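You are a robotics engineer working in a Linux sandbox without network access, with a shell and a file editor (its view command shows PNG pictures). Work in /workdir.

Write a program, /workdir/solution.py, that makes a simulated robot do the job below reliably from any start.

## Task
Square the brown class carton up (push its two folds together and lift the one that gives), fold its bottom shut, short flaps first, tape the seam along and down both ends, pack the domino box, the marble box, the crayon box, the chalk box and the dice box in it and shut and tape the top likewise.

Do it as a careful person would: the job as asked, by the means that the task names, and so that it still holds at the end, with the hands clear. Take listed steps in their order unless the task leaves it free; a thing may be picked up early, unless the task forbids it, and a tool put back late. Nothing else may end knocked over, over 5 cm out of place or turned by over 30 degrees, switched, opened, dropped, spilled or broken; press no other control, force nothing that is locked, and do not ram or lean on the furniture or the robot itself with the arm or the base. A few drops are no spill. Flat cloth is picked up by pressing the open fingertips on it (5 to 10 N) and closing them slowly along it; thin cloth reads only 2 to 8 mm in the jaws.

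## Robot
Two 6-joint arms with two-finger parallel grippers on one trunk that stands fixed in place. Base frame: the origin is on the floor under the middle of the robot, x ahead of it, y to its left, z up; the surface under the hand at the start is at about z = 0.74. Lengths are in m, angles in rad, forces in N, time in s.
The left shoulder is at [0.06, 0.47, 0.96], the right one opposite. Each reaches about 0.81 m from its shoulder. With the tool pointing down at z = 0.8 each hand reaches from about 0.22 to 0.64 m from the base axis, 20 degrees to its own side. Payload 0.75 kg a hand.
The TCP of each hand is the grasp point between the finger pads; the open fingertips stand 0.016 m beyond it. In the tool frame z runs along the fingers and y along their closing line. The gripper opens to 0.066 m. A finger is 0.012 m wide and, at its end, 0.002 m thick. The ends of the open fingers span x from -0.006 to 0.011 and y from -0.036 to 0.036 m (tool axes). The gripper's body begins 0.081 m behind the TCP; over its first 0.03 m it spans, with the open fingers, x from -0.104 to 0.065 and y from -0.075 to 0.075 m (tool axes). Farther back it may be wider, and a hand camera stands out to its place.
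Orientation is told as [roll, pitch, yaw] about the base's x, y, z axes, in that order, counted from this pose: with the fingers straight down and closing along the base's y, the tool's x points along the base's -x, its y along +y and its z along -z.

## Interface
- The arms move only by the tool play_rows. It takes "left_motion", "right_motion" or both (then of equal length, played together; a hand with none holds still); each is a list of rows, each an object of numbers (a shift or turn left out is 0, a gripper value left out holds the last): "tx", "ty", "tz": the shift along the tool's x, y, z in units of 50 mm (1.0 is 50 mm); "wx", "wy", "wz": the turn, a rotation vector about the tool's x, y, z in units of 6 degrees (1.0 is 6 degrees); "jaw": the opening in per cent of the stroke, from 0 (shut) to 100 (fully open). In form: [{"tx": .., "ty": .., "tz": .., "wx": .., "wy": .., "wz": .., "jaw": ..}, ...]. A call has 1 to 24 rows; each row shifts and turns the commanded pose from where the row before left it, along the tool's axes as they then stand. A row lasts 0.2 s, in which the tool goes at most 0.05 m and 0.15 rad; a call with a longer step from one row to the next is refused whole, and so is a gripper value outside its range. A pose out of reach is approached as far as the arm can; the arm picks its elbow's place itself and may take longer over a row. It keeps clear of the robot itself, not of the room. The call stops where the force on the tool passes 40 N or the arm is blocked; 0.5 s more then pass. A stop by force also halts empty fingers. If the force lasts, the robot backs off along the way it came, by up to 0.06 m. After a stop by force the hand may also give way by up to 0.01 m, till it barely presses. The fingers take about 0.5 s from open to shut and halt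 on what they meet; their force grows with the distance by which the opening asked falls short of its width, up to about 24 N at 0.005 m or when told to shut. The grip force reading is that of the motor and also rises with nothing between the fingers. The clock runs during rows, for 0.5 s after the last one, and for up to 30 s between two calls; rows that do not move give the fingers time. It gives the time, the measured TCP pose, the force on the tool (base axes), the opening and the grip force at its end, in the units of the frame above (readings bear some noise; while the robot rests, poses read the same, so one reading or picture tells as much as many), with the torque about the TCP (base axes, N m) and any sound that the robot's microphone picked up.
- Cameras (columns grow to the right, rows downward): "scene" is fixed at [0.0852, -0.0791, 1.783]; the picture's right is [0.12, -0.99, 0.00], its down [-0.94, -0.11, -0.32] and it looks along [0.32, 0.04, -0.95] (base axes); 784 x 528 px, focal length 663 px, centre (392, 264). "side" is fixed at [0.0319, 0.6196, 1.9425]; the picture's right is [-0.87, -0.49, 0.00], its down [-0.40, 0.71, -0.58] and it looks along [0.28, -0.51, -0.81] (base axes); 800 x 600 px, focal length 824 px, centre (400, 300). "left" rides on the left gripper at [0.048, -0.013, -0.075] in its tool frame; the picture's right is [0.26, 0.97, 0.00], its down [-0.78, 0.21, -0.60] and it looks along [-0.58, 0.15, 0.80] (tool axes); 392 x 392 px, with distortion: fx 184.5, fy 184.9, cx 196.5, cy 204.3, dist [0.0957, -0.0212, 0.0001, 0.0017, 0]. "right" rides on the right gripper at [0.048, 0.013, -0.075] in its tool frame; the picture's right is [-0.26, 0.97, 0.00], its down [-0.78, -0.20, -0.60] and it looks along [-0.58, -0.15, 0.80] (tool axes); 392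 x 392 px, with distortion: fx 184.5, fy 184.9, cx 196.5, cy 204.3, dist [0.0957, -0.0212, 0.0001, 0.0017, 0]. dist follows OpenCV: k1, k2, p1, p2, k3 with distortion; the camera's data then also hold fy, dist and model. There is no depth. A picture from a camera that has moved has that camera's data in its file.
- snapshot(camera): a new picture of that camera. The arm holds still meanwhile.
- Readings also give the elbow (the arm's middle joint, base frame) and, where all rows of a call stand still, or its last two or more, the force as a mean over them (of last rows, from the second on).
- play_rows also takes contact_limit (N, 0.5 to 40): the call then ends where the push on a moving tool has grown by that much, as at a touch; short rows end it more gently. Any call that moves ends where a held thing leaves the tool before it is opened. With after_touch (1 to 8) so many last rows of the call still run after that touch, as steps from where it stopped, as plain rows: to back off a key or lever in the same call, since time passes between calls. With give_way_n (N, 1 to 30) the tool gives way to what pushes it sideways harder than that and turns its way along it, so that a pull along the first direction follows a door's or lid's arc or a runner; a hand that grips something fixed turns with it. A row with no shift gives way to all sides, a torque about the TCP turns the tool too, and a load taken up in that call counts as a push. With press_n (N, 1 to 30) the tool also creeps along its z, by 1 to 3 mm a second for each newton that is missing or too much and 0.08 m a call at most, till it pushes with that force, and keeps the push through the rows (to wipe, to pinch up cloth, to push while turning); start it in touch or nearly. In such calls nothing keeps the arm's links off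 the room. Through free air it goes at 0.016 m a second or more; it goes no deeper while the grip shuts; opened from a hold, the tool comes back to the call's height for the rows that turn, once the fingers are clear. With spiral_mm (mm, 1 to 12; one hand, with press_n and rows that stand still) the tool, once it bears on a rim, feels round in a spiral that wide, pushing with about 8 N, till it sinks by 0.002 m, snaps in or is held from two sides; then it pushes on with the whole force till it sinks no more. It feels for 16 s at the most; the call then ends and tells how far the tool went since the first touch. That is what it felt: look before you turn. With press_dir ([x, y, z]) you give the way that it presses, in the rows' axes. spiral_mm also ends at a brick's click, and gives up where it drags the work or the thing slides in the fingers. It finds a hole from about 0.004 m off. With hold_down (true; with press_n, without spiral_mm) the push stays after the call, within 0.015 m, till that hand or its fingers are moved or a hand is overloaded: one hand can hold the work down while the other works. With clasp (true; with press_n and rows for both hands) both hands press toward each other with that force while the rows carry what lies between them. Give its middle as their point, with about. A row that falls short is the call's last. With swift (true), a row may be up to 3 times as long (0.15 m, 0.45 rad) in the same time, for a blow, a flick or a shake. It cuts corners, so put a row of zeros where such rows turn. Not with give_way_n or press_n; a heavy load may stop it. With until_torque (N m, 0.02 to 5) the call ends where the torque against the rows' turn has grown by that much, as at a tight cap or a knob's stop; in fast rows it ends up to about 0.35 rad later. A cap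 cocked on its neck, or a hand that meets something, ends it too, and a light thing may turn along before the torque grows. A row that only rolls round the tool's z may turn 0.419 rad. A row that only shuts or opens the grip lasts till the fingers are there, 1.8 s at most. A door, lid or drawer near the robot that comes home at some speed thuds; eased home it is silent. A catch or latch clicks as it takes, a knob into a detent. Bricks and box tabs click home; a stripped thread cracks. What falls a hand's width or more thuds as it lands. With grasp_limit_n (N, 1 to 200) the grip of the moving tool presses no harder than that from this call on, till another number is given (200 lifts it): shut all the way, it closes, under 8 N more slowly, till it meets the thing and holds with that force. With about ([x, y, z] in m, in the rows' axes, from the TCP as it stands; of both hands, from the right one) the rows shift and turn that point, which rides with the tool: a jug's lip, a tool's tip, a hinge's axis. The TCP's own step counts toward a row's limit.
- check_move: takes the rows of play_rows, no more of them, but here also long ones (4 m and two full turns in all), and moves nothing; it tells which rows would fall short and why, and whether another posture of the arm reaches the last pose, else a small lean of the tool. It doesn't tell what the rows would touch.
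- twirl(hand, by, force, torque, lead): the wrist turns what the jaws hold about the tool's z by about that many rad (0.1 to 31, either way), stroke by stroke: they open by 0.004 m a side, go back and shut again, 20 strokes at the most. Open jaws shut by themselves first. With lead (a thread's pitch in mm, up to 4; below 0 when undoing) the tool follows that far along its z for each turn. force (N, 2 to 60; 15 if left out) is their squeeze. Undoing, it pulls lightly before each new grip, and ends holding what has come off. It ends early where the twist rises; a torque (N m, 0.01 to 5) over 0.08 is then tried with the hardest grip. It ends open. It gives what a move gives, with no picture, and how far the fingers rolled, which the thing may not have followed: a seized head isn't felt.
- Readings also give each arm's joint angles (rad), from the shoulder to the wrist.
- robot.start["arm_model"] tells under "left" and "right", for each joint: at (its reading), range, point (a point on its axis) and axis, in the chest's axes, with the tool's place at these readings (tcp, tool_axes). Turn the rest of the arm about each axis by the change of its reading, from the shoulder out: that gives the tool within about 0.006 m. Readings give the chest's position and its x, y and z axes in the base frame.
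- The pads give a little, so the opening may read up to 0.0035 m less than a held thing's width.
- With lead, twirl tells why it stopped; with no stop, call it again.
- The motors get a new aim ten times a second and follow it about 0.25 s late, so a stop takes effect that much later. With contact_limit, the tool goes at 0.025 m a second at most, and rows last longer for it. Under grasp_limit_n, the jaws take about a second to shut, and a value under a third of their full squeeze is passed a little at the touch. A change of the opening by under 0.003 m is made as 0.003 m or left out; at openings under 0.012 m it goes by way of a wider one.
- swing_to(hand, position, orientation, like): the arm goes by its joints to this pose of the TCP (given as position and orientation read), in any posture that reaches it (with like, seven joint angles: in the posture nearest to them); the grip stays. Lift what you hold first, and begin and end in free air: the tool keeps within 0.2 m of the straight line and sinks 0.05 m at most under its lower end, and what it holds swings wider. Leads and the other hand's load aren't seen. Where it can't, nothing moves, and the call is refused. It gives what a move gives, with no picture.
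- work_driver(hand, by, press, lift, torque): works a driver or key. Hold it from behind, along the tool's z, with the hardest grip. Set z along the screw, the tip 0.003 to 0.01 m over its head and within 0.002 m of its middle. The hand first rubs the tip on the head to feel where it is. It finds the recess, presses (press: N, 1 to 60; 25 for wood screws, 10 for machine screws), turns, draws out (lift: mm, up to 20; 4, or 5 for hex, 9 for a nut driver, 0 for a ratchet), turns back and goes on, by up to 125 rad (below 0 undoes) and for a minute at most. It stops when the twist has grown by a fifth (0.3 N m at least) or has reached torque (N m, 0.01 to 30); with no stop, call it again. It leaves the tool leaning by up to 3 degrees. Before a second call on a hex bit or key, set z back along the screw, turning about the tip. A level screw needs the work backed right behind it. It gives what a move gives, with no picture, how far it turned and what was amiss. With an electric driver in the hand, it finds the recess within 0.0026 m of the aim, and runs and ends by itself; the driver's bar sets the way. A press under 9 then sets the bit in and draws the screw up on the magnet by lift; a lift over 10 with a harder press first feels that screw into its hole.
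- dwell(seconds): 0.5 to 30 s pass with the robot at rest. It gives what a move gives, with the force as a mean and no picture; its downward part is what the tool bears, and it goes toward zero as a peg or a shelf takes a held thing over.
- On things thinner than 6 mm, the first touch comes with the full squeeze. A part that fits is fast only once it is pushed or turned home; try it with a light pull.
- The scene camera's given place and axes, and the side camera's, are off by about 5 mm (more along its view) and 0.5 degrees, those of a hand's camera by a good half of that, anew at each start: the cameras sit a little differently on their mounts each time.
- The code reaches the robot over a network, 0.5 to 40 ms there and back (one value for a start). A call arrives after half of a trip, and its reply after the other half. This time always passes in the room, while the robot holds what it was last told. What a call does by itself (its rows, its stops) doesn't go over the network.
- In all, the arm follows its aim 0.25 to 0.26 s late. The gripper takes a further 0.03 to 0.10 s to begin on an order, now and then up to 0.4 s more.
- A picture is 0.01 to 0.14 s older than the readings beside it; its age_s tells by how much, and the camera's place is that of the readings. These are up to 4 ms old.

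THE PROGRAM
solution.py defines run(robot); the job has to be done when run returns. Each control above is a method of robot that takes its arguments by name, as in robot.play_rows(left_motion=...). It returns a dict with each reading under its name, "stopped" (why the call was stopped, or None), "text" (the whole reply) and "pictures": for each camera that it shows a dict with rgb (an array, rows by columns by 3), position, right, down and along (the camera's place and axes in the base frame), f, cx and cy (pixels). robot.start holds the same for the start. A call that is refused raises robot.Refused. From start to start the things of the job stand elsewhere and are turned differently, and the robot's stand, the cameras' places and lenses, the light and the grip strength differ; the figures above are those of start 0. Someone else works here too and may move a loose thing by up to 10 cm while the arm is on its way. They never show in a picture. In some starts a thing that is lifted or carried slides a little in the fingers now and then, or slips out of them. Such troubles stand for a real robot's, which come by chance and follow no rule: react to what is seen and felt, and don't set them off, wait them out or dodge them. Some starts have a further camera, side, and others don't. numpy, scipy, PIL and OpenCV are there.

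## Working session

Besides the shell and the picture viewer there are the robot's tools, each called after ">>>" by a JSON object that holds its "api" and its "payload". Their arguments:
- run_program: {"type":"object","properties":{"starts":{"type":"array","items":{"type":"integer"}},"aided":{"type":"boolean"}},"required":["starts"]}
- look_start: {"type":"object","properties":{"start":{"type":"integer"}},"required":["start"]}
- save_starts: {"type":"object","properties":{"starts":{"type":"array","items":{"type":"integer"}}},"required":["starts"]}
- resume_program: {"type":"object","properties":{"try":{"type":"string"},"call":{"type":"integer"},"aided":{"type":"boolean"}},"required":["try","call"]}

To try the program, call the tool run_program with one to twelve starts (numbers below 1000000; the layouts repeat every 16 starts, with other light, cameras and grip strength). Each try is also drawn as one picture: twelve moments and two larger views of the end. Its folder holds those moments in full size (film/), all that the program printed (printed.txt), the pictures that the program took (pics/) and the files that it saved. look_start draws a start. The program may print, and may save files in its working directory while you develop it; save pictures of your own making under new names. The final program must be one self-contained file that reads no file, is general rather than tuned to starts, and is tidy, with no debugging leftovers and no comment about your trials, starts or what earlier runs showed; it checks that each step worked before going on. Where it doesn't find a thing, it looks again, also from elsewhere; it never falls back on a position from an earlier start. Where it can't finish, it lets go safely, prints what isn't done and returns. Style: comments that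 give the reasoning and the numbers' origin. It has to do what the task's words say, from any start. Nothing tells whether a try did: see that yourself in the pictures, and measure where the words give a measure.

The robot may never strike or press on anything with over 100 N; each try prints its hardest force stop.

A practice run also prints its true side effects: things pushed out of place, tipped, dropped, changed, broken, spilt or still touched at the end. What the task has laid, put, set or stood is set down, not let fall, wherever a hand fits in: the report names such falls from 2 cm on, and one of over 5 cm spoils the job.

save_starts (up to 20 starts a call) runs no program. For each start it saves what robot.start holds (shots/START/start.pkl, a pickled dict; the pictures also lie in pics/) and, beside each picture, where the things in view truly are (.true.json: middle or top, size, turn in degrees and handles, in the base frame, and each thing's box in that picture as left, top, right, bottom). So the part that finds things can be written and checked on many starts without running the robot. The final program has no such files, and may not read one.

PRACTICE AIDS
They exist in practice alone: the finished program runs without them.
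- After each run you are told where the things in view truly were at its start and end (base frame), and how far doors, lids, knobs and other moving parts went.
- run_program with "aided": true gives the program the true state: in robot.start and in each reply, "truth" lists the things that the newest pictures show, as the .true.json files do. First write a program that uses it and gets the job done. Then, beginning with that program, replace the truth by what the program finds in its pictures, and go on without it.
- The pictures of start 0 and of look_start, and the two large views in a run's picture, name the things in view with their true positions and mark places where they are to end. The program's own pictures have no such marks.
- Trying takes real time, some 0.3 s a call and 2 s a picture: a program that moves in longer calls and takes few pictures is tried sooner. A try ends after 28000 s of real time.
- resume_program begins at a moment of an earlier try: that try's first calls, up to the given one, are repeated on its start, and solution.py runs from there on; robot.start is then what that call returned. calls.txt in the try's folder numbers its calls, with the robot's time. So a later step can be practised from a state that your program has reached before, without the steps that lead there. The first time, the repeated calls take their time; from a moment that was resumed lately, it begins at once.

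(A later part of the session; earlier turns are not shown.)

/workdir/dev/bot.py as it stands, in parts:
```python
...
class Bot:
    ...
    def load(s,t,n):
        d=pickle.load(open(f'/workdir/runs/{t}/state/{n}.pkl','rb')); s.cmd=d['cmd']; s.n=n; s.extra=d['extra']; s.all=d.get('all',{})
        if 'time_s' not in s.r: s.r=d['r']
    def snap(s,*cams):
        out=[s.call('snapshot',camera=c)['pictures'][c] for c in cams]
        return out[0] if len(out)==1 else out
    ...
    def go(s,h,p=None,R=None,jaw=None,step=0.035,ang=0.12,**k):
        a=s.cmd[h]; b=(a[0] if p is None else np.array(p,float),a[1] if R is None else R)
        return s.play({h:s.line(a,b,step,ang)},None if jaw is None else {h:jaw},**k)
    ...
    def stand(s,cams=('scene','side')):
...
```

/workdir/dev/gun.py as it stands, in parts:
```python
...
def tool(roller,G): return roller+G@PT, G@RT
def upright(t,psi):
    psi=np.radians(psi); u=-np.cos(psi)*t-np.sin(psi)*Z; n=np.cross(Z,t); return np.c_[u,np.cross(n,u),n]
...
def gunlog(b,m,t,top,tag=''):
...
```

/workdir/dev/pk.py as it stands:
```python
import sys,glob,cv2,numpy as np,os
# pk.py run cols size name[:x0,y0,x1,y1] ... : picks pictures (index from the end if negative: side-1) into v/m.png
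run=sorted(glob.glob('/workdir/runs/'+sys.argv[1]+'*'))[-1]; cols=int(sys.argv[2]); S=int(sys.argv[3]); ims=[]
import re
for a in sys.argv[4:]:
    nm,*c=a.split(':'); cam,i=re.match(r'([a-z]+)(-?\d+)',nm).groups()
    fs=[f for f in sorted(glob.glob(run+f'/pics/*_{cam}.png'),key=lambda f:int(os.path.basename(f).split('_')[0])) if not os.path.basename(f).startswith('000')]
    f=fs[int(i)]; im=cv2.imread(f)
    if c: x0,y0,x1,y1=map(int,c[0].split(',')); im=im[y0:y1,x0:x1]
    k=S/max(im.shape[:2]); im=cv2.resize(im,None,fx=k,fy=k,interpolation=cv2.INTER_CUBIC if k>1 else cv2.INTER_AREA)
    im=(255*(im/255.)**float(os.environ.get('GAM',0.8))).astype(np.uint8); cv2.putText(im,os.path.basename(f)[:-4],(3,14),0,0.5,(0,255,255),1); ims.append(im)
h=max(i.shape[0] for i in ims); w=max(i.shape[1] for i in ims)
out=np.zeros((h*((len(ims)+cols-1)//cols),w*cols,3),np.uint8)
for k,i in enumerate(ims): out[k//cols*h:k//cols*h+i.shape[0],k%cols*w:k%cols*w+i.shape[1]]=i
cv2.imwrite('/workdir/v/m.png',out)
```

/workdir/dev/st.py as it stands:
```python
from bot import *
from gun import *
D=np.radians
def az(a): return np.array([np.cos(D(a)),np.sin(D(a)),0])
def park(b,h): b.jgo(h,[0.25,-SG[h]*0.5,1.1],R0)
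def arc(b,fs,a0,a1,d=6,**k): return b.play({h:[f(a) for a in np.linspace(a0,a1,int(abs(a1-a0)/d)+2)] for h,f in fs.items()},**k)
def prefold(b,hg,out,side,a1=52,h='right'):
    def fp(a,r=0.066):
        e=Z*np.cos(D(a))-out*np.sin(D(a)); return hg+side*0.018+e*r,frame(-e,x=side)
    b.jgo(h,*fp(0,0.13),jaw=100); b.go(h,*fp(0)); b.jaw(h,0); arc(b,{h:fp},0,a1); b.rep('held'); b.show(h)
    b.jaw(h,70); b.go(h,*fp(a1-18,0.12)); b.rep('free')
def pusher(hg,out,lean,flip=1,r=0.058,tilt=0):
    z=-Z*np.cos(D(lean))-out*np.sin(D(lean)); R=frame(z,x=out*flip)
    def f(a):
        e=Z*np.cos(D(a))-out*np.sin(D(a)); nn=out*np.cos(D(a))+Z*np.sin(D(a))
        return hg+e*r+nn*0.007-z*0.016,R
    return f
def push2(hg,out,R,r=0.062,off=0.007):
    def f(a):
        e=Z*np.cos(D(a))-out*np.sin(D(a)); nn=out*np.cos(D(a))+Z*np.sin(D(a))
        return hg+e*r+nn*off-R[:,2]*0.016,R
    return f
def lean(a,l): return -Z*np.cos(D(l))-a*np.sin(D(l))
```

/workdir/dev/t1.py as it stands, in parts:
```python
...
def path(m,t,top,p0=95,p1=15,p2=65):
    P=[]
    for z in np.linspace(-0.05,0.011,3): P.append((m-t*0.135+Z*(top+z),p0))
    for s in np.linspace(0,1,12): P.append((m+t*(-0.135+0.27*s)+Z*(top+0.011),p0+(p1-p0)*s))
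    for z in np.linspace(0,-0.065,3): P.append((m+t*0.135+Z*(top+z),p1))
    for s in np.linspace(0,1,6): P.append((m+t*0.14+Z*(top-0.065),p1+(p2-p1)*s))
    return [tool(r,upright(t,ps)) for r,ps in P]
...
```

View /workdir/v/m.png

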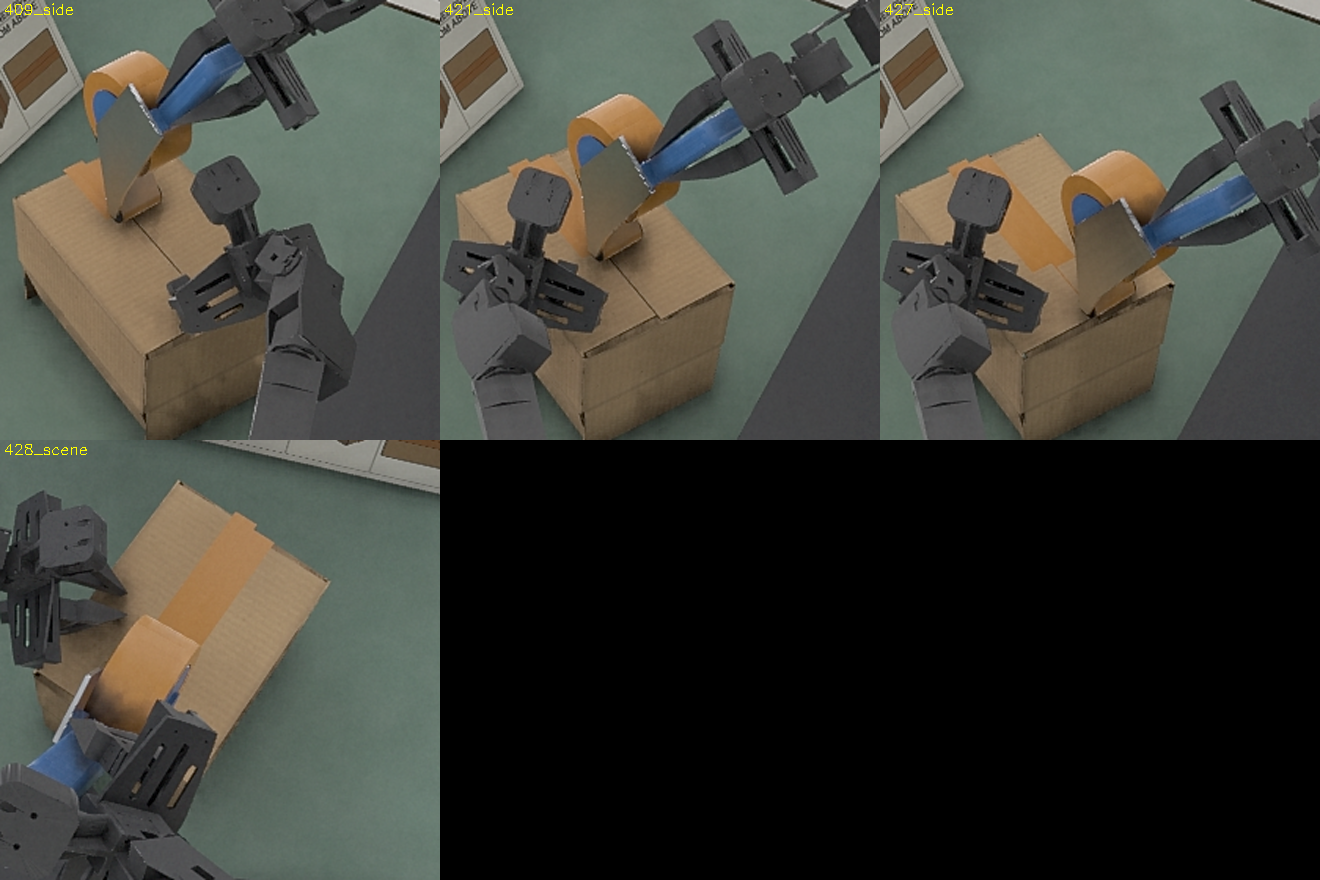

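```bash
cd /workdir; cat > solution.py <<'E'
import sys; sys.path.insert(0,'/workdir/dev')
from st import *
def run(robot):
    b=Bot(robot); b.load('043_start0',360); top=0.928
    m,u,d,th=b.stand(); t=-u; h='right'; nl=np.cross(Z,t); n=-nl
    def sh(tag): gunlog(b,m,t,top,tag)
    P=lambda s,z,psi,l=0.0:tool(m+t*s+Z*(top+z)+nl*l,upright(t,psi))
    sh('start')
    for s in (0.07,0.02,0.05,0.08,0.105,0.13):
        b.go(h,*P(s,0.016,60),step=0.005); sh(s)
    for s,z,ps in ((0.14,0.012,40),(0.138,0.0,20),(0.125,-0.005,10),(0.12,-0.025,10),(0.12,-0.045,10),(0.12,-0.065,10)):
        b.go(h,*P(s,z,ps),step=0.005,ang=0.06); sh(z)
    b.snap('scene')
E
python dev/dry.py
```

```text
[] dry ok
```

>>> {"api": "resume_program", "payload": {"try": "043_start0", "call": 360, "aided": true}}

```text
start 0: the program ran to its end; ended at 654 s after 28 calls; force stops 0; side effects: class carton back bottom is still touched; class gun is still touched; picture: runs/044_start0/film.png
truly, at the start (base frame, m): brown class carton middle [0.387, -0.092, 0.742], turned -76.0 degrees; domino box middle [0.543, 0.148, 0.767], turned 0.0 degrees; brown class carton inside top [0.344, -0.103, 0.828], turned -76.0 degrees; marble box middle [0.41, 0.13, 0.768], turned -7.0 degrees; crayon box middle [0.422, 0.299, 0.763], turned -5.0 degrees; chalk box middle [0.549, 0.248, 0.762], turned 2.0 degrees; dice box middle [0.419, 0.213, 0.765], turned -1.0 degrees; brown class carton left bottom flap middle [0.292, -0.079, 0.749], turned to 0.0 degrees (shut 90.0, open 0.0); brown class carton front bottom flap middle [0.296, -0.114, 0.742], turned to 0.0 degrees (shut 90.0, open 0.0); brown class carton left wall middle [0.379, -0.058, 0.749], turned to 2.0 degrees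 (shut 90.0, open 0.0); goods board middle [0.485, 0.211, 0.744], turned -93.0 degrees; brown class carton back bottom flap middle [0.337, -0.279, 0.752], turned to 0.0 degrees (shut 90.0, open 0.0); brown class carton back wall middle [0.428, -0.257, 0.752], turned to 178.0 degrees (shut 90.0, open 0.0); brown class carton left top flap middle [0.466, -0.036, 0.749], turned to 0.0 degrees (shut 90.0, open 0.0); brown class carton front top flap middle [0.479, -0.07, 0.742], turned to 0.0 degrees (shut 90.0, open 0.0); brown class carton back top flap middle [0.519, -0.234, 0.752], turned to 0.0 degrees (shut 90.0, open 0.0)
truly, at the end (base frame, m): brown class carton middle [0.347, -0.217, 0.876], turned -29.0 degrees; domino box middle [0.543, 0.148, 0.767], turned 0.0 degrees; brown class carton inside top [0.389, -0.14, 0.92], turned -29.0 degrees; marble box middle [0.4, 0.163, 0.768], turned -19.0 degrees; crayon box middle [0.422, 0.299, 0.763], turned -5.0 degrees; chalk box middle [0.549, 0.248, 0.762], turned 2.0 degrees; dice box middle [0.42, 0.216, 0.765], turned -5.0 degrees; brown class carton back bottom flap middle [0.416, -0.105, 0.925], turned to 90.3 degrees (shut 90.0, open 0.0); brown class carton back wall middle [0.436, -0.068, 0.874], turned to 92.3 degrees (shut 90.0, open 0.0); brown class carton left bottom flap middle [0.322, -0.105, 0.922], turned to 90.0 degrees (shut 90.0, open 0.0); blue tape gun middle [0.175, -0.023, 0.962], turned -34.0 degrees; brown class carton front bottom flap middle [0.368, -0.178, 0.926], turned to 90.3 degrees (shut 90.0, open 0.0); brown class carton right bottom flap middle [0.461, -0.178, 0.922], turned to 90.0 degrees (shut 90.0, open 0.0); brown class carton left wall middle [0.285, -0.084, 0.875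], turned to 87.7 degrees (shut 90.0, open 0.0); brown class carton back top flap middle [0.431, -0.078, 0.782], turned to 13.7 degrees (shut 90.0, open 0.0); brown class carton right wall middle [0.498, -0.201, 0.875], turned to 87.7 degrees (shut 90.0, open 0.0)
truly, parts that move: brown class carton left bottom flap turns from 90 (shut) to 0 (open) degrees: 0 at the start, 0 to 90 on the way, 90 at the end; brown class carton front bottom flap turns from 90 (shut) to 0 (open) degrees: 0 at the start, 0 to 90.3 on the way, 90.3 at the end; brown class carton left wall turns from 90 (shut) to 0 (open) degrees: 2 at the start, 2 to 87.7 on the way, 87.7 at the end; brown class carton back bottom flap turns from 90 (shut) to 0 (open) degrees: 0 at the start, 0 to 90.3 on the way, 90.3 at the end; brown class carton back wall turns from 90 (shut) to 0 (open) degrees: 178 at the start, 92.3 to 178 on the way, 92.3 at the end; brown class carton left top flap turns from 90 (shut) to 0 (open) degrees: 0 at the start, 0 to 0.4 on the way, 0.4 at the end; brown class carton front top flap turns from 90 (shut) to 0 (open) degrees: 0 at the start, 0 to 0 on the way, 0 at the end; brown class carton back top flap turns from 90 (shut) to 0 (open) degrees: 0 at the start, 0 to 15.1 on the way, 13.7 at the end
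362 m [ 0.39  -0.145] L,W 0.2439 0.1713 yaw -28.7 bbf=90.3 btf=11.9 bw=92.3 fbf=90.3 lbf=90 lw=87.7 rbf=90 rw=87.7
363 start read [109.  13.  19.] F [-2.6  2.7  3.2] w 0.022 true [105.  13.  12.] psi 58 swivel -1
   !! 364 heard: snap, rip
365 0.07 read [68. -2. 18.] F [0.5 2.3 3.6] w 0.022 true [66. -0. 11.] psi 58 swivel -0
   !! 366 heard: rip, rip
367 0.02 read [18. -6. 17.] F [ 1.9 -2.9  5.6] w 0.022 true [15. -6. 11.] psi 58 swivel -1
   !! 368 heard: rip
369 0.05 read [36. -1. 18.] F [-2.5  1.6  1.7] w 0.022 true [34. -3. 11.] psi 57 swivel -1
   !! 370 heard: rip
371 0.08 read [65. -1. 18.] F [-2.1  1.7  2. ] w 0.022 true [61. -2. 11.] psi 56 swivel -1
   !! 372 heard: rip
373 0.105 read [90. -1. 18.] F [-2.   1.4  1.9] w 0.022 true [86. -2. 11.] psi 56 swivel -1
   !! 374 heard: rip
375 0.13 read [114.  -1.  19.] F [-2.2  0.9  2.9] w 0.022 true [111.  -2.  11.] psi 56 swivel -1
377 0.012 read [127.  -2.  15.] F [-2.5  2.4  0.6] w 0.0224 true [117.  -3.  11.] psi 34 swivel -0
379 0.0 read [131.  -3.   8.] F [-1.2  2.3  2. ] w 0.0226 true [118.  -3.  11.] psi 13 swivel -0
381 -0.005 read [128.  -6.   4.] F [2.5 0.1 2.5] w 0.023 true [115.  -2.  13.] psi 2 swivel -0
383 -0.025 read [116.  -5.  -8.] F [ 0.2 -1.2  3.7] w 0.0239 true [102.  -2.  11.] psi -2 swivel 0
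385 -0.045 read [114.  -5. -21.] F [ 1.4 -2.3  4.2] w 0.0256 true [99.  0. 11.] psi -6 swivel 1
387 -0.065 read [112.  -6. -35.] F [ 0.8 -1.1  8.3] w 0.0277 true [99. -1. 11.] psi -11 swivel 1
```

```bash
cd /workdir; cat > solution.py <<'E'
import sys; sys.path.insert(0,'/workdir/dev')
from st import *
def run(robot):
    b=Bot(robot); b.load('044_start0',375); top=0.928
    m=np.array([0.39,-0.145,0]); u=az(-28.7); t=-u; h='right'; nl=np.cross(Z,t); n=-nl
    def sh(tag): gunlog(b,m,t,top,tag)
    P=lambda s,z,psi,l=0.002:tool(m+t*s+Z*(top+z)+nl*l,upright(t,psi))
    for s,z,ps in ((0.152,0.018,50),(0.15,0.015,10),(0.14,0.005,0),(0.125,0.0,0),(0.125,-0.02,0),(0.125,-0.04,0),(0.125,-0.055,0)):
        b.go(h,*P(s,z,ps),step=0.005,ang=0.06); sh(z)
    b.snap('scene')
    for ps in (15,30,45,60,70):
        b.go(h,*P(0.125,-0.055,ps),step=0.005,ang=0.06); sh(ps)
    b.go(h,*P(0.16,-0.055,70),step=0.005); sh('off')
    b.go(h,*P(0.19,0.02,70),step=0.005); sh('off'); b.snap('scene')
E
python dev/dry.py
```

```text
[] dry ok
```

>>> {"api": "resume_program", "payload": {"try": "044_start0", "call": 375, "aided": true}}

```text
start 0: the program ran to its end; ended at 676 s after 31 calls; force stops 0; side effects: class carton back bottom is still touched; class gun is still touched; picture: runs/045_start0/film.png
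truly, at the start (base frame, m): brown class carton middle [0.387, -0.092, 0.742], turned -76.0 degrees; domino box middle [0.543, 0.148, 0.767], turned 0.0 degrees; brown class carton inside top [0.344, -0.103, 0.828], turned -76.0 degrees; marble box middle [0.41, 0.13, 0.768], turned -7.0 degrees; crayon box middle [0.422, 0.299, 0.763], turned -5.0 degrees; chalk box middle [0.549, 0.248, 0.762], turned 2.0 degrees; dice box middle [0.419, 0.213, 0.765], turned -1.0 degrees; brown class carton left bottom flap middle [0.292, -0.079, 0.749], turned to 0.0 degrees (shut 90.0, open 0.0); brown class carton front bottom flap middle [0.296, -0.114, 0.742], turned to 0.0 degrees (shut 90.0, open 0.0); brown class carton left wall middle [0.379, -0.058, 0.749], turned to 2.0 degrees (shut 90.0, open 0.0); goods board middle [0.485, 0.211, 0.744], turned -93.0 degrees; brown class carton back bottom flap middle [0.337, -0.279, 0.752], turned to 0.0 degrees (shut 90.0, open 0.0); brown class carton back wall middle [0.428, -0.257, 0.752], turned to 178.0 degrees (shut 90.0, open 0.0); brown class carton left top flap middle [0.466, -0.036, 0.749], turned to 0.0 degrees (shut 90.0, open 0.0); brown class carton front top flap middle [0.479, -0.07, 0.742], turned to 0.0 degrees (shut 90.0, open 0.0); brown class carton back top flap middle [0.519, -0.234, 0.752], turned to 0.0 degrees (shut 90.0, open 0.0)
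truly, at the end (base frame, m): brown class carton middle [0.377, -0.233, 0.876], turned -25.0 degrees; domino box middle [0.543, 0.148, 0.767], turned 0.0 degrees; brown class carton inside top [0.413, -0.153, 0.92], turned -25.0 degrees; marble box middle [0.4, 0.163, 0.768], turned -19.0 degrees; crayon box middle [0.422, 0.299, 0.763], turned -5.0 degrees; chalk box middle [0.549, 0.248, 0.762], turned 2.0 degrees; dice box middle [0.42, 0.216, 0.765], turned -5.0 degrees; brown class carton back bottom flap middle [0.437, -0.116, 0.925], turned to 90.3 degrees (shut 90.0, open 0.0); brown class carton left bottom flap middle [0.344, -0.123, 0.922], turned to 90.0 degrees (shut 90.0, open 0.0); brown class carton back wall middle [0.455, -0.077, 0.874], turned to 92.2 degrees (shut 90.0, open 0.0); blue tape gun middle [0.223, -0.061, 1.075], turned -36.0 degrees; brown class carton front bottom flap middle [0.395, -0.193, 0.926], turned to 90.1 degrees (shut 90.0, open 0.0); brown class carton left wall middle [0.305, -0.104, 0.875], turned to 87.8 degrees (shut 90.0, open 0.0); brown class carton right bottom flap middle [0.489, -0.186, 0.922], turned to 90.0 degrees (shut 90.0, open 0.0); brown class carton back top flap middle [0.45, -0.088, 0.782], turned to 14.1 degrees (shut 90.0, open 0.0); brown class carton left top flap middle [0.305, -0.106, 0.785], turned to 0.4 degrees (shut 90.0, open 0.0)
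truly, parts that move: brown class carton left bottom flap turns from 90 (shut) to 0 (open) degrees: 0 at the start, 0 to 90 on the way, 90 at the end; brown class carton front bottom flap turns from 90 (shut) to 0 (open) degrees: 0 at the start, 0 to 90.3 on the way, 90.1 at the end; brown class carton left wall turns from 90 (shut) to 0 (open) degrees: 2 at the start, 2 to 87.8 on the way, 87.8 at the end; brown class carton back bottom flap turns from 90 (shut) to 0 (open) degrees: 0 at the start, 0 to 90.3 on the way, 90.3 at the end; brown class carton back wall turns from 90 (shut) to 0 (open) degrees: 178 at the start, 92.2 to 178 on the way, 92.2 at the end; brown class carton left top flap turns from 90 (shut) to 0 (open) degrees: 0 at the start, 0 to 0.4 on the way, 0.4 at the end; brown class carton front top flap turns from 90 (shut) to 0 (open) degrees: 0 at the start, 0 to 0 on the way, 0 at the end; brown class carton back top flap turns from 90 (shut) to 0 (open) degrees: 0 at the start, 0 to 14.1 on the way, 14.1 at the end
377 0.018 read [154.   5.   3.] F [-2.   2.7 -5.6] w 0.0219 true [158.   9. -10.] psi 52 swivel 1
380 0.015 read [147.   2.  -0.] F [-2.1  1.  -3.8] w 0.0219 true [139.   8. -13.] psi 12 swivel 2
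382 0.005 read [146.  -2.  -7.] F [ 3.2 -1.2 -2.5] w 0.0219 true [136.   4. -20.] psi 3 swivel 0
   !! 383 heard: rip
384 0.0 read [136.  -1. -16.] F [ 6.5 -1.  -4.1] w 0.0219 true [127.   9. -28.] psi 2 swivel 1
   !! 385 heard: rip
386 -0.02 read [136.  -2. -30.] F [ 4.  -0.5 -3. ] w 0.0219 true [126.   9. -45.] psi 4 swivel 1
388 -0.04 read [135.  -2. -50.] F [ 3.9  0.6 -1.9] w 0.0219 true [125.  10. -64.] psi 3 swivel 1
   !! 389 right hand out of reach, approached as far as the arm can: row 4 (row 4: the arm would meet the robot's body; short by 0.004 m and 0.0 rad)
390 -0.055 read [135.  -1. -52.] F [-0.5  7.2  9.4] w 0.0219 true [125.  10. -68.] psi 3 swivel 1
393 15 read [129.   2. -72.] F [ 6.8 -2.6 -5.5] w 0.0219 true [124.  15. -89.] psi 18 swivel 2
395 30 read [122.   4. -74.] F [ 3.2 -2.7 -5.2] w 0.022 true [125.  17. -94.] psi 34 swivel 4
397 45 read [125.   4. -69.] F [ 4.7 -3.5 -4.2] w 0.022 true [134.  16. -87.] psi 49 swivel 3
399 60 read [142.   1. -65.] F [ 7.2 -2.   0.6] w 0.022 true [156.  10. -79.] psi 65 swivel 2
401 70 read [136.  -0. -60.] F [ 5.1 -1.3  2.6] w 0.022 true [153.  13. -70.] psi 75 swivel 3
403 off read [150.   9. -66.] F [-1.7  2.3 -4.9] w 0.022 true [165.  14. -77.] psi 73 swivel 2
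   !! 404 heard: snap
405 off read [180.   5.   9.] F [-1.6  3.2 -6. ] w 0.022 true [196.  12.  -3.] psi 73 swivel 2
```

```bash
cd /workdir; python dev/pk.py 045 3 440 side6:340,130,660,450 side10:340,130,660,450 side-1:340,130,660,450 scene-1:340,130,660,450
```

```text
(no output)
```

View /workdir/v/m.png

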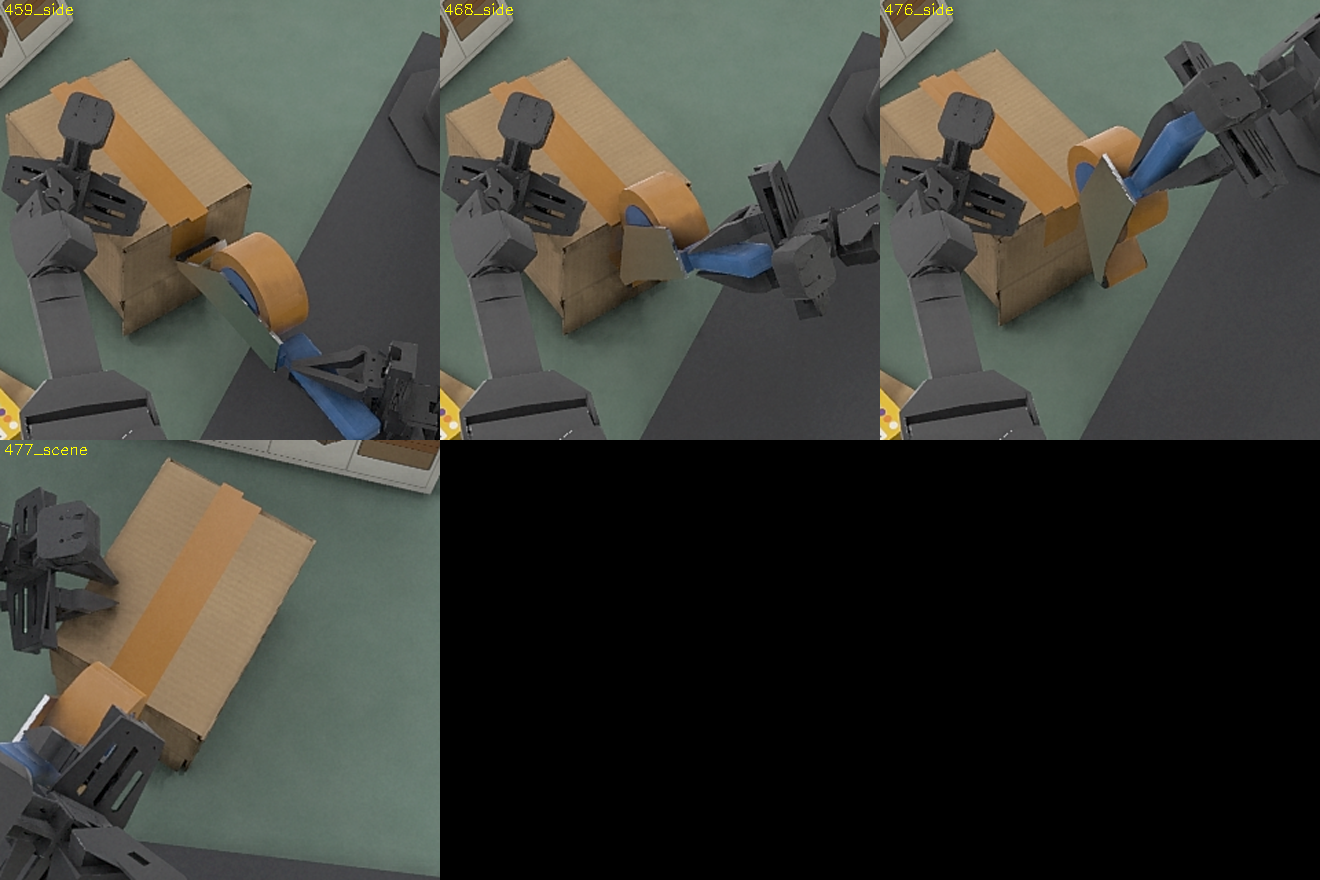

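```bash
cd /workdir; ls runs/005_start0 runs/011_start0 | head -20; python - <<'E'
import json,glob,numpy as np
for s in range(16):
    T={}
    for f in glob.glob(f'shots/{s}/pics/*.true.json'): T.update({t['name']:t for t in json.load(open(f))['things']})
    o=f'{s:2d} '
    c=T.get('brown class carton inside'); 
    if c:
        y=np.radians(c['yaw']); u=np.array([np.cos(y),np.sin(y)]); a=np.array([-u[1],u[0]]); p=np.array(c.get('top',c.get('centre'))[:2])+0.044*a; o+=f"c({p[0]:.2f},{p[1]:.2f}) {c['yaw']:4.0f} "
    for k in ('domino','marble','crayon','chalk','dice'):
        t=T.get(k+' box')
        if t: p=t['centre']; o+=f"{k[:2]}({p[0]:.2f},{p[1]:.2f},{t['yaw']:3.0f})d{np.hypot(p[0]-.06,p[1]-.47):.2f} "
    g=T.get('blue tape gun')
    if g: o+=f"g({g['handles'][0][0]:.2f},{g['handles'][0][1]:.2f},{g['yaw']:.0f})"
    print(o,'S' if glob.glob(f'shots/{s}/pics/*side.png') else '')
E
```

```text
runs/005_start0:
calls.txt
film
film.png
pics
printed.txt
solution.py
state

runs/011_start0:
calls.txt
film
film.png
pics
printed.txt
solution.py
state
 0 c(0.39,-0.09)  -76 do(0.54,0.15,  0)d0.58 ma(0.41,0.13, -7)d0.49 cr(0.42,0.30, -5)d0.40 ch(0.55,0.25,  2)d0.54 di(0.42,0.21, -1)d0.44  S
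 1 c(0.47,-0.18) -106 do(0.64,0.07,-27)d0.71 ma(0.51,0.11,-34)d0.58 cr(0.60,0.26,-32)d0.58 ch(0.69,0.16,-25)d0.70 di(0.56,0.18,-28)d0.57  S
 2 c(0.40,-0.17)  -92 do(0.42,0.09,-89)d0.53 ma(0.40,0.22,-96)d0.42 cr(0.57,0.21,-94)d0.57 ch(0.52,0.08,-87)d0.60 di(0.49,0.21,-90)d0.50  S
 3 c(0.43,-0.06) -119 do(0.53,0.34,161)d0.49 ma(0.66,0.32,154)d0.62 cr(0.60,0.16,156)d0.62 ch(0.49,0.25,163)d0.49 di(0.63,0.24,160)d0.61  S
 4 c(0.43,-0.12)  -82 do(0.55,0.31,123)d0.52 ma(0.64,0.21,116)d0.64 cr(0.49,0.13,118)d0.55 ch(0.47,0.26,125)d0.46 di(0.57,0.17,122)d0.59 g(0.41,-0.52,7) S
 5 c(0.37,-0.25)  -68 do(0.44,0.15,-155)d0.50 ma(0.55,0.22,-162)d0.55 cr(0.61,0.06,-160)d0.69 ch(0.47,0.05,-153)d0.59 di(0.58,0.14,-156)d0.61  S
 6 c(0.43,-0.07)  -87 do(0.51,0.30,164)d0.48 ma(0.64,0.29,157)d0.61 cr(0.58,0.13,159)d0.63 ch(0.47,0.21,166)d0.49 di(0.61,0.21,163)d0.61  S
 7 c(0.36,-0.09)  -81 do(0.43,0.23,-107)d0.44 ma(0.45,0.36,-114)d0.40 cr(0.61,0.30,-112)d0.57 ch(0.52,0.19,-105)d0.54 di(0.53,0.33,-108)d0.49  S
 8 c(0.44,-0.16) -100 do(0.45,0.25,175)d0.45 ma(0.58,0.26,168)d0.56 cr(0.56,0.09,170)d0.62 ch(0.43,0.15,177)d0.49 di(0.57,0.18,174)d0.59  S
 9 c(0.41,-0.15)  -70 do(0.45,0.27,131)d0.44 ma(0.55,0.18,124)d0.57 cr(0.41,0.08,126)d0.53 ch(0.37,0.21,133)d0.40 di(0.48,0.14,130)d0.54  S
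10 c(0.47,-0.20)  -63 do(0.53,0.04,-16)d0.64 ma(0.40,0.06,-23)d0.53 cr(0.45,0.22,-21)d0.47 ch(0.56,0.13,-14)d0.61 di(0.43,0.13,-17)d0.50  S
11 c(0.43,-0.12) -102 do(0.59,0.09, -6)d0.65 ma(0.45,0.09,-13)d0.55 cr(0.48,0.25,-11)d0.47 ch(0.60,0.19, -4)d0.61 di(0.47,0.17, -7)d0.51  S
12 c(0.40,-0.16) -101 do(0.51,0.09, 15)d0.59 ma(0.39,0.04,  8)d0.54 cr(0.35,0.20, 10)d0.40 ch(0.49,0.19, 17)d0.52 di(0.38,0.12, 14)d0.47  S
13 c(0.41,-0.04)  -62 do(0.38,0.27,-96)d0.38 ma(0.38,0.40,-103)d0.32 cr(0.54,0.38,-101)d0.49 ch(0.48,0.25,-94)d0.47 di(0.46,0.39,-97)d0.41  S
14 c(0.39,-0.14) -107 do(0.38,0.20,-174)d0.42 ma(0.51,0.23,179)d0.51 cr(0.52,0.06,-179)d0.61 ch(0.39,0.10,-172)d0.49 di(0.51,0.15,-175)d0.55  S
15 c(0.44,-0.09)  -98 do(0.48,0.33,138)d0.44 ma(0.59,0.25,131)d0.57 cr(0.47,0.13,133)d0.53 ch(0.41,0.26,140)d0.41 di(0.53,0.20,137)d0.54  S
```

```bash
cd /workdir; python - <<'E'
import cv2,glob,numpy as np
ims=[]
for s in range(16):
    im=cv2.imread(glob.glob(f'shots/{s}/pics/*scene.png')[0]); im=cv2.resize(im,(392,264),interpolation=cv2.INTER_AREA); cv2.putText(im,str(s),(3,16),0,0.6,(0,255,255),2); ims.append(im)
cv2.imwrite('v/m.png',np.vstack([np.hstack(ims[i*4:i*4+4]) for i in range(4)]))
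E
```

```text
(no output)
```

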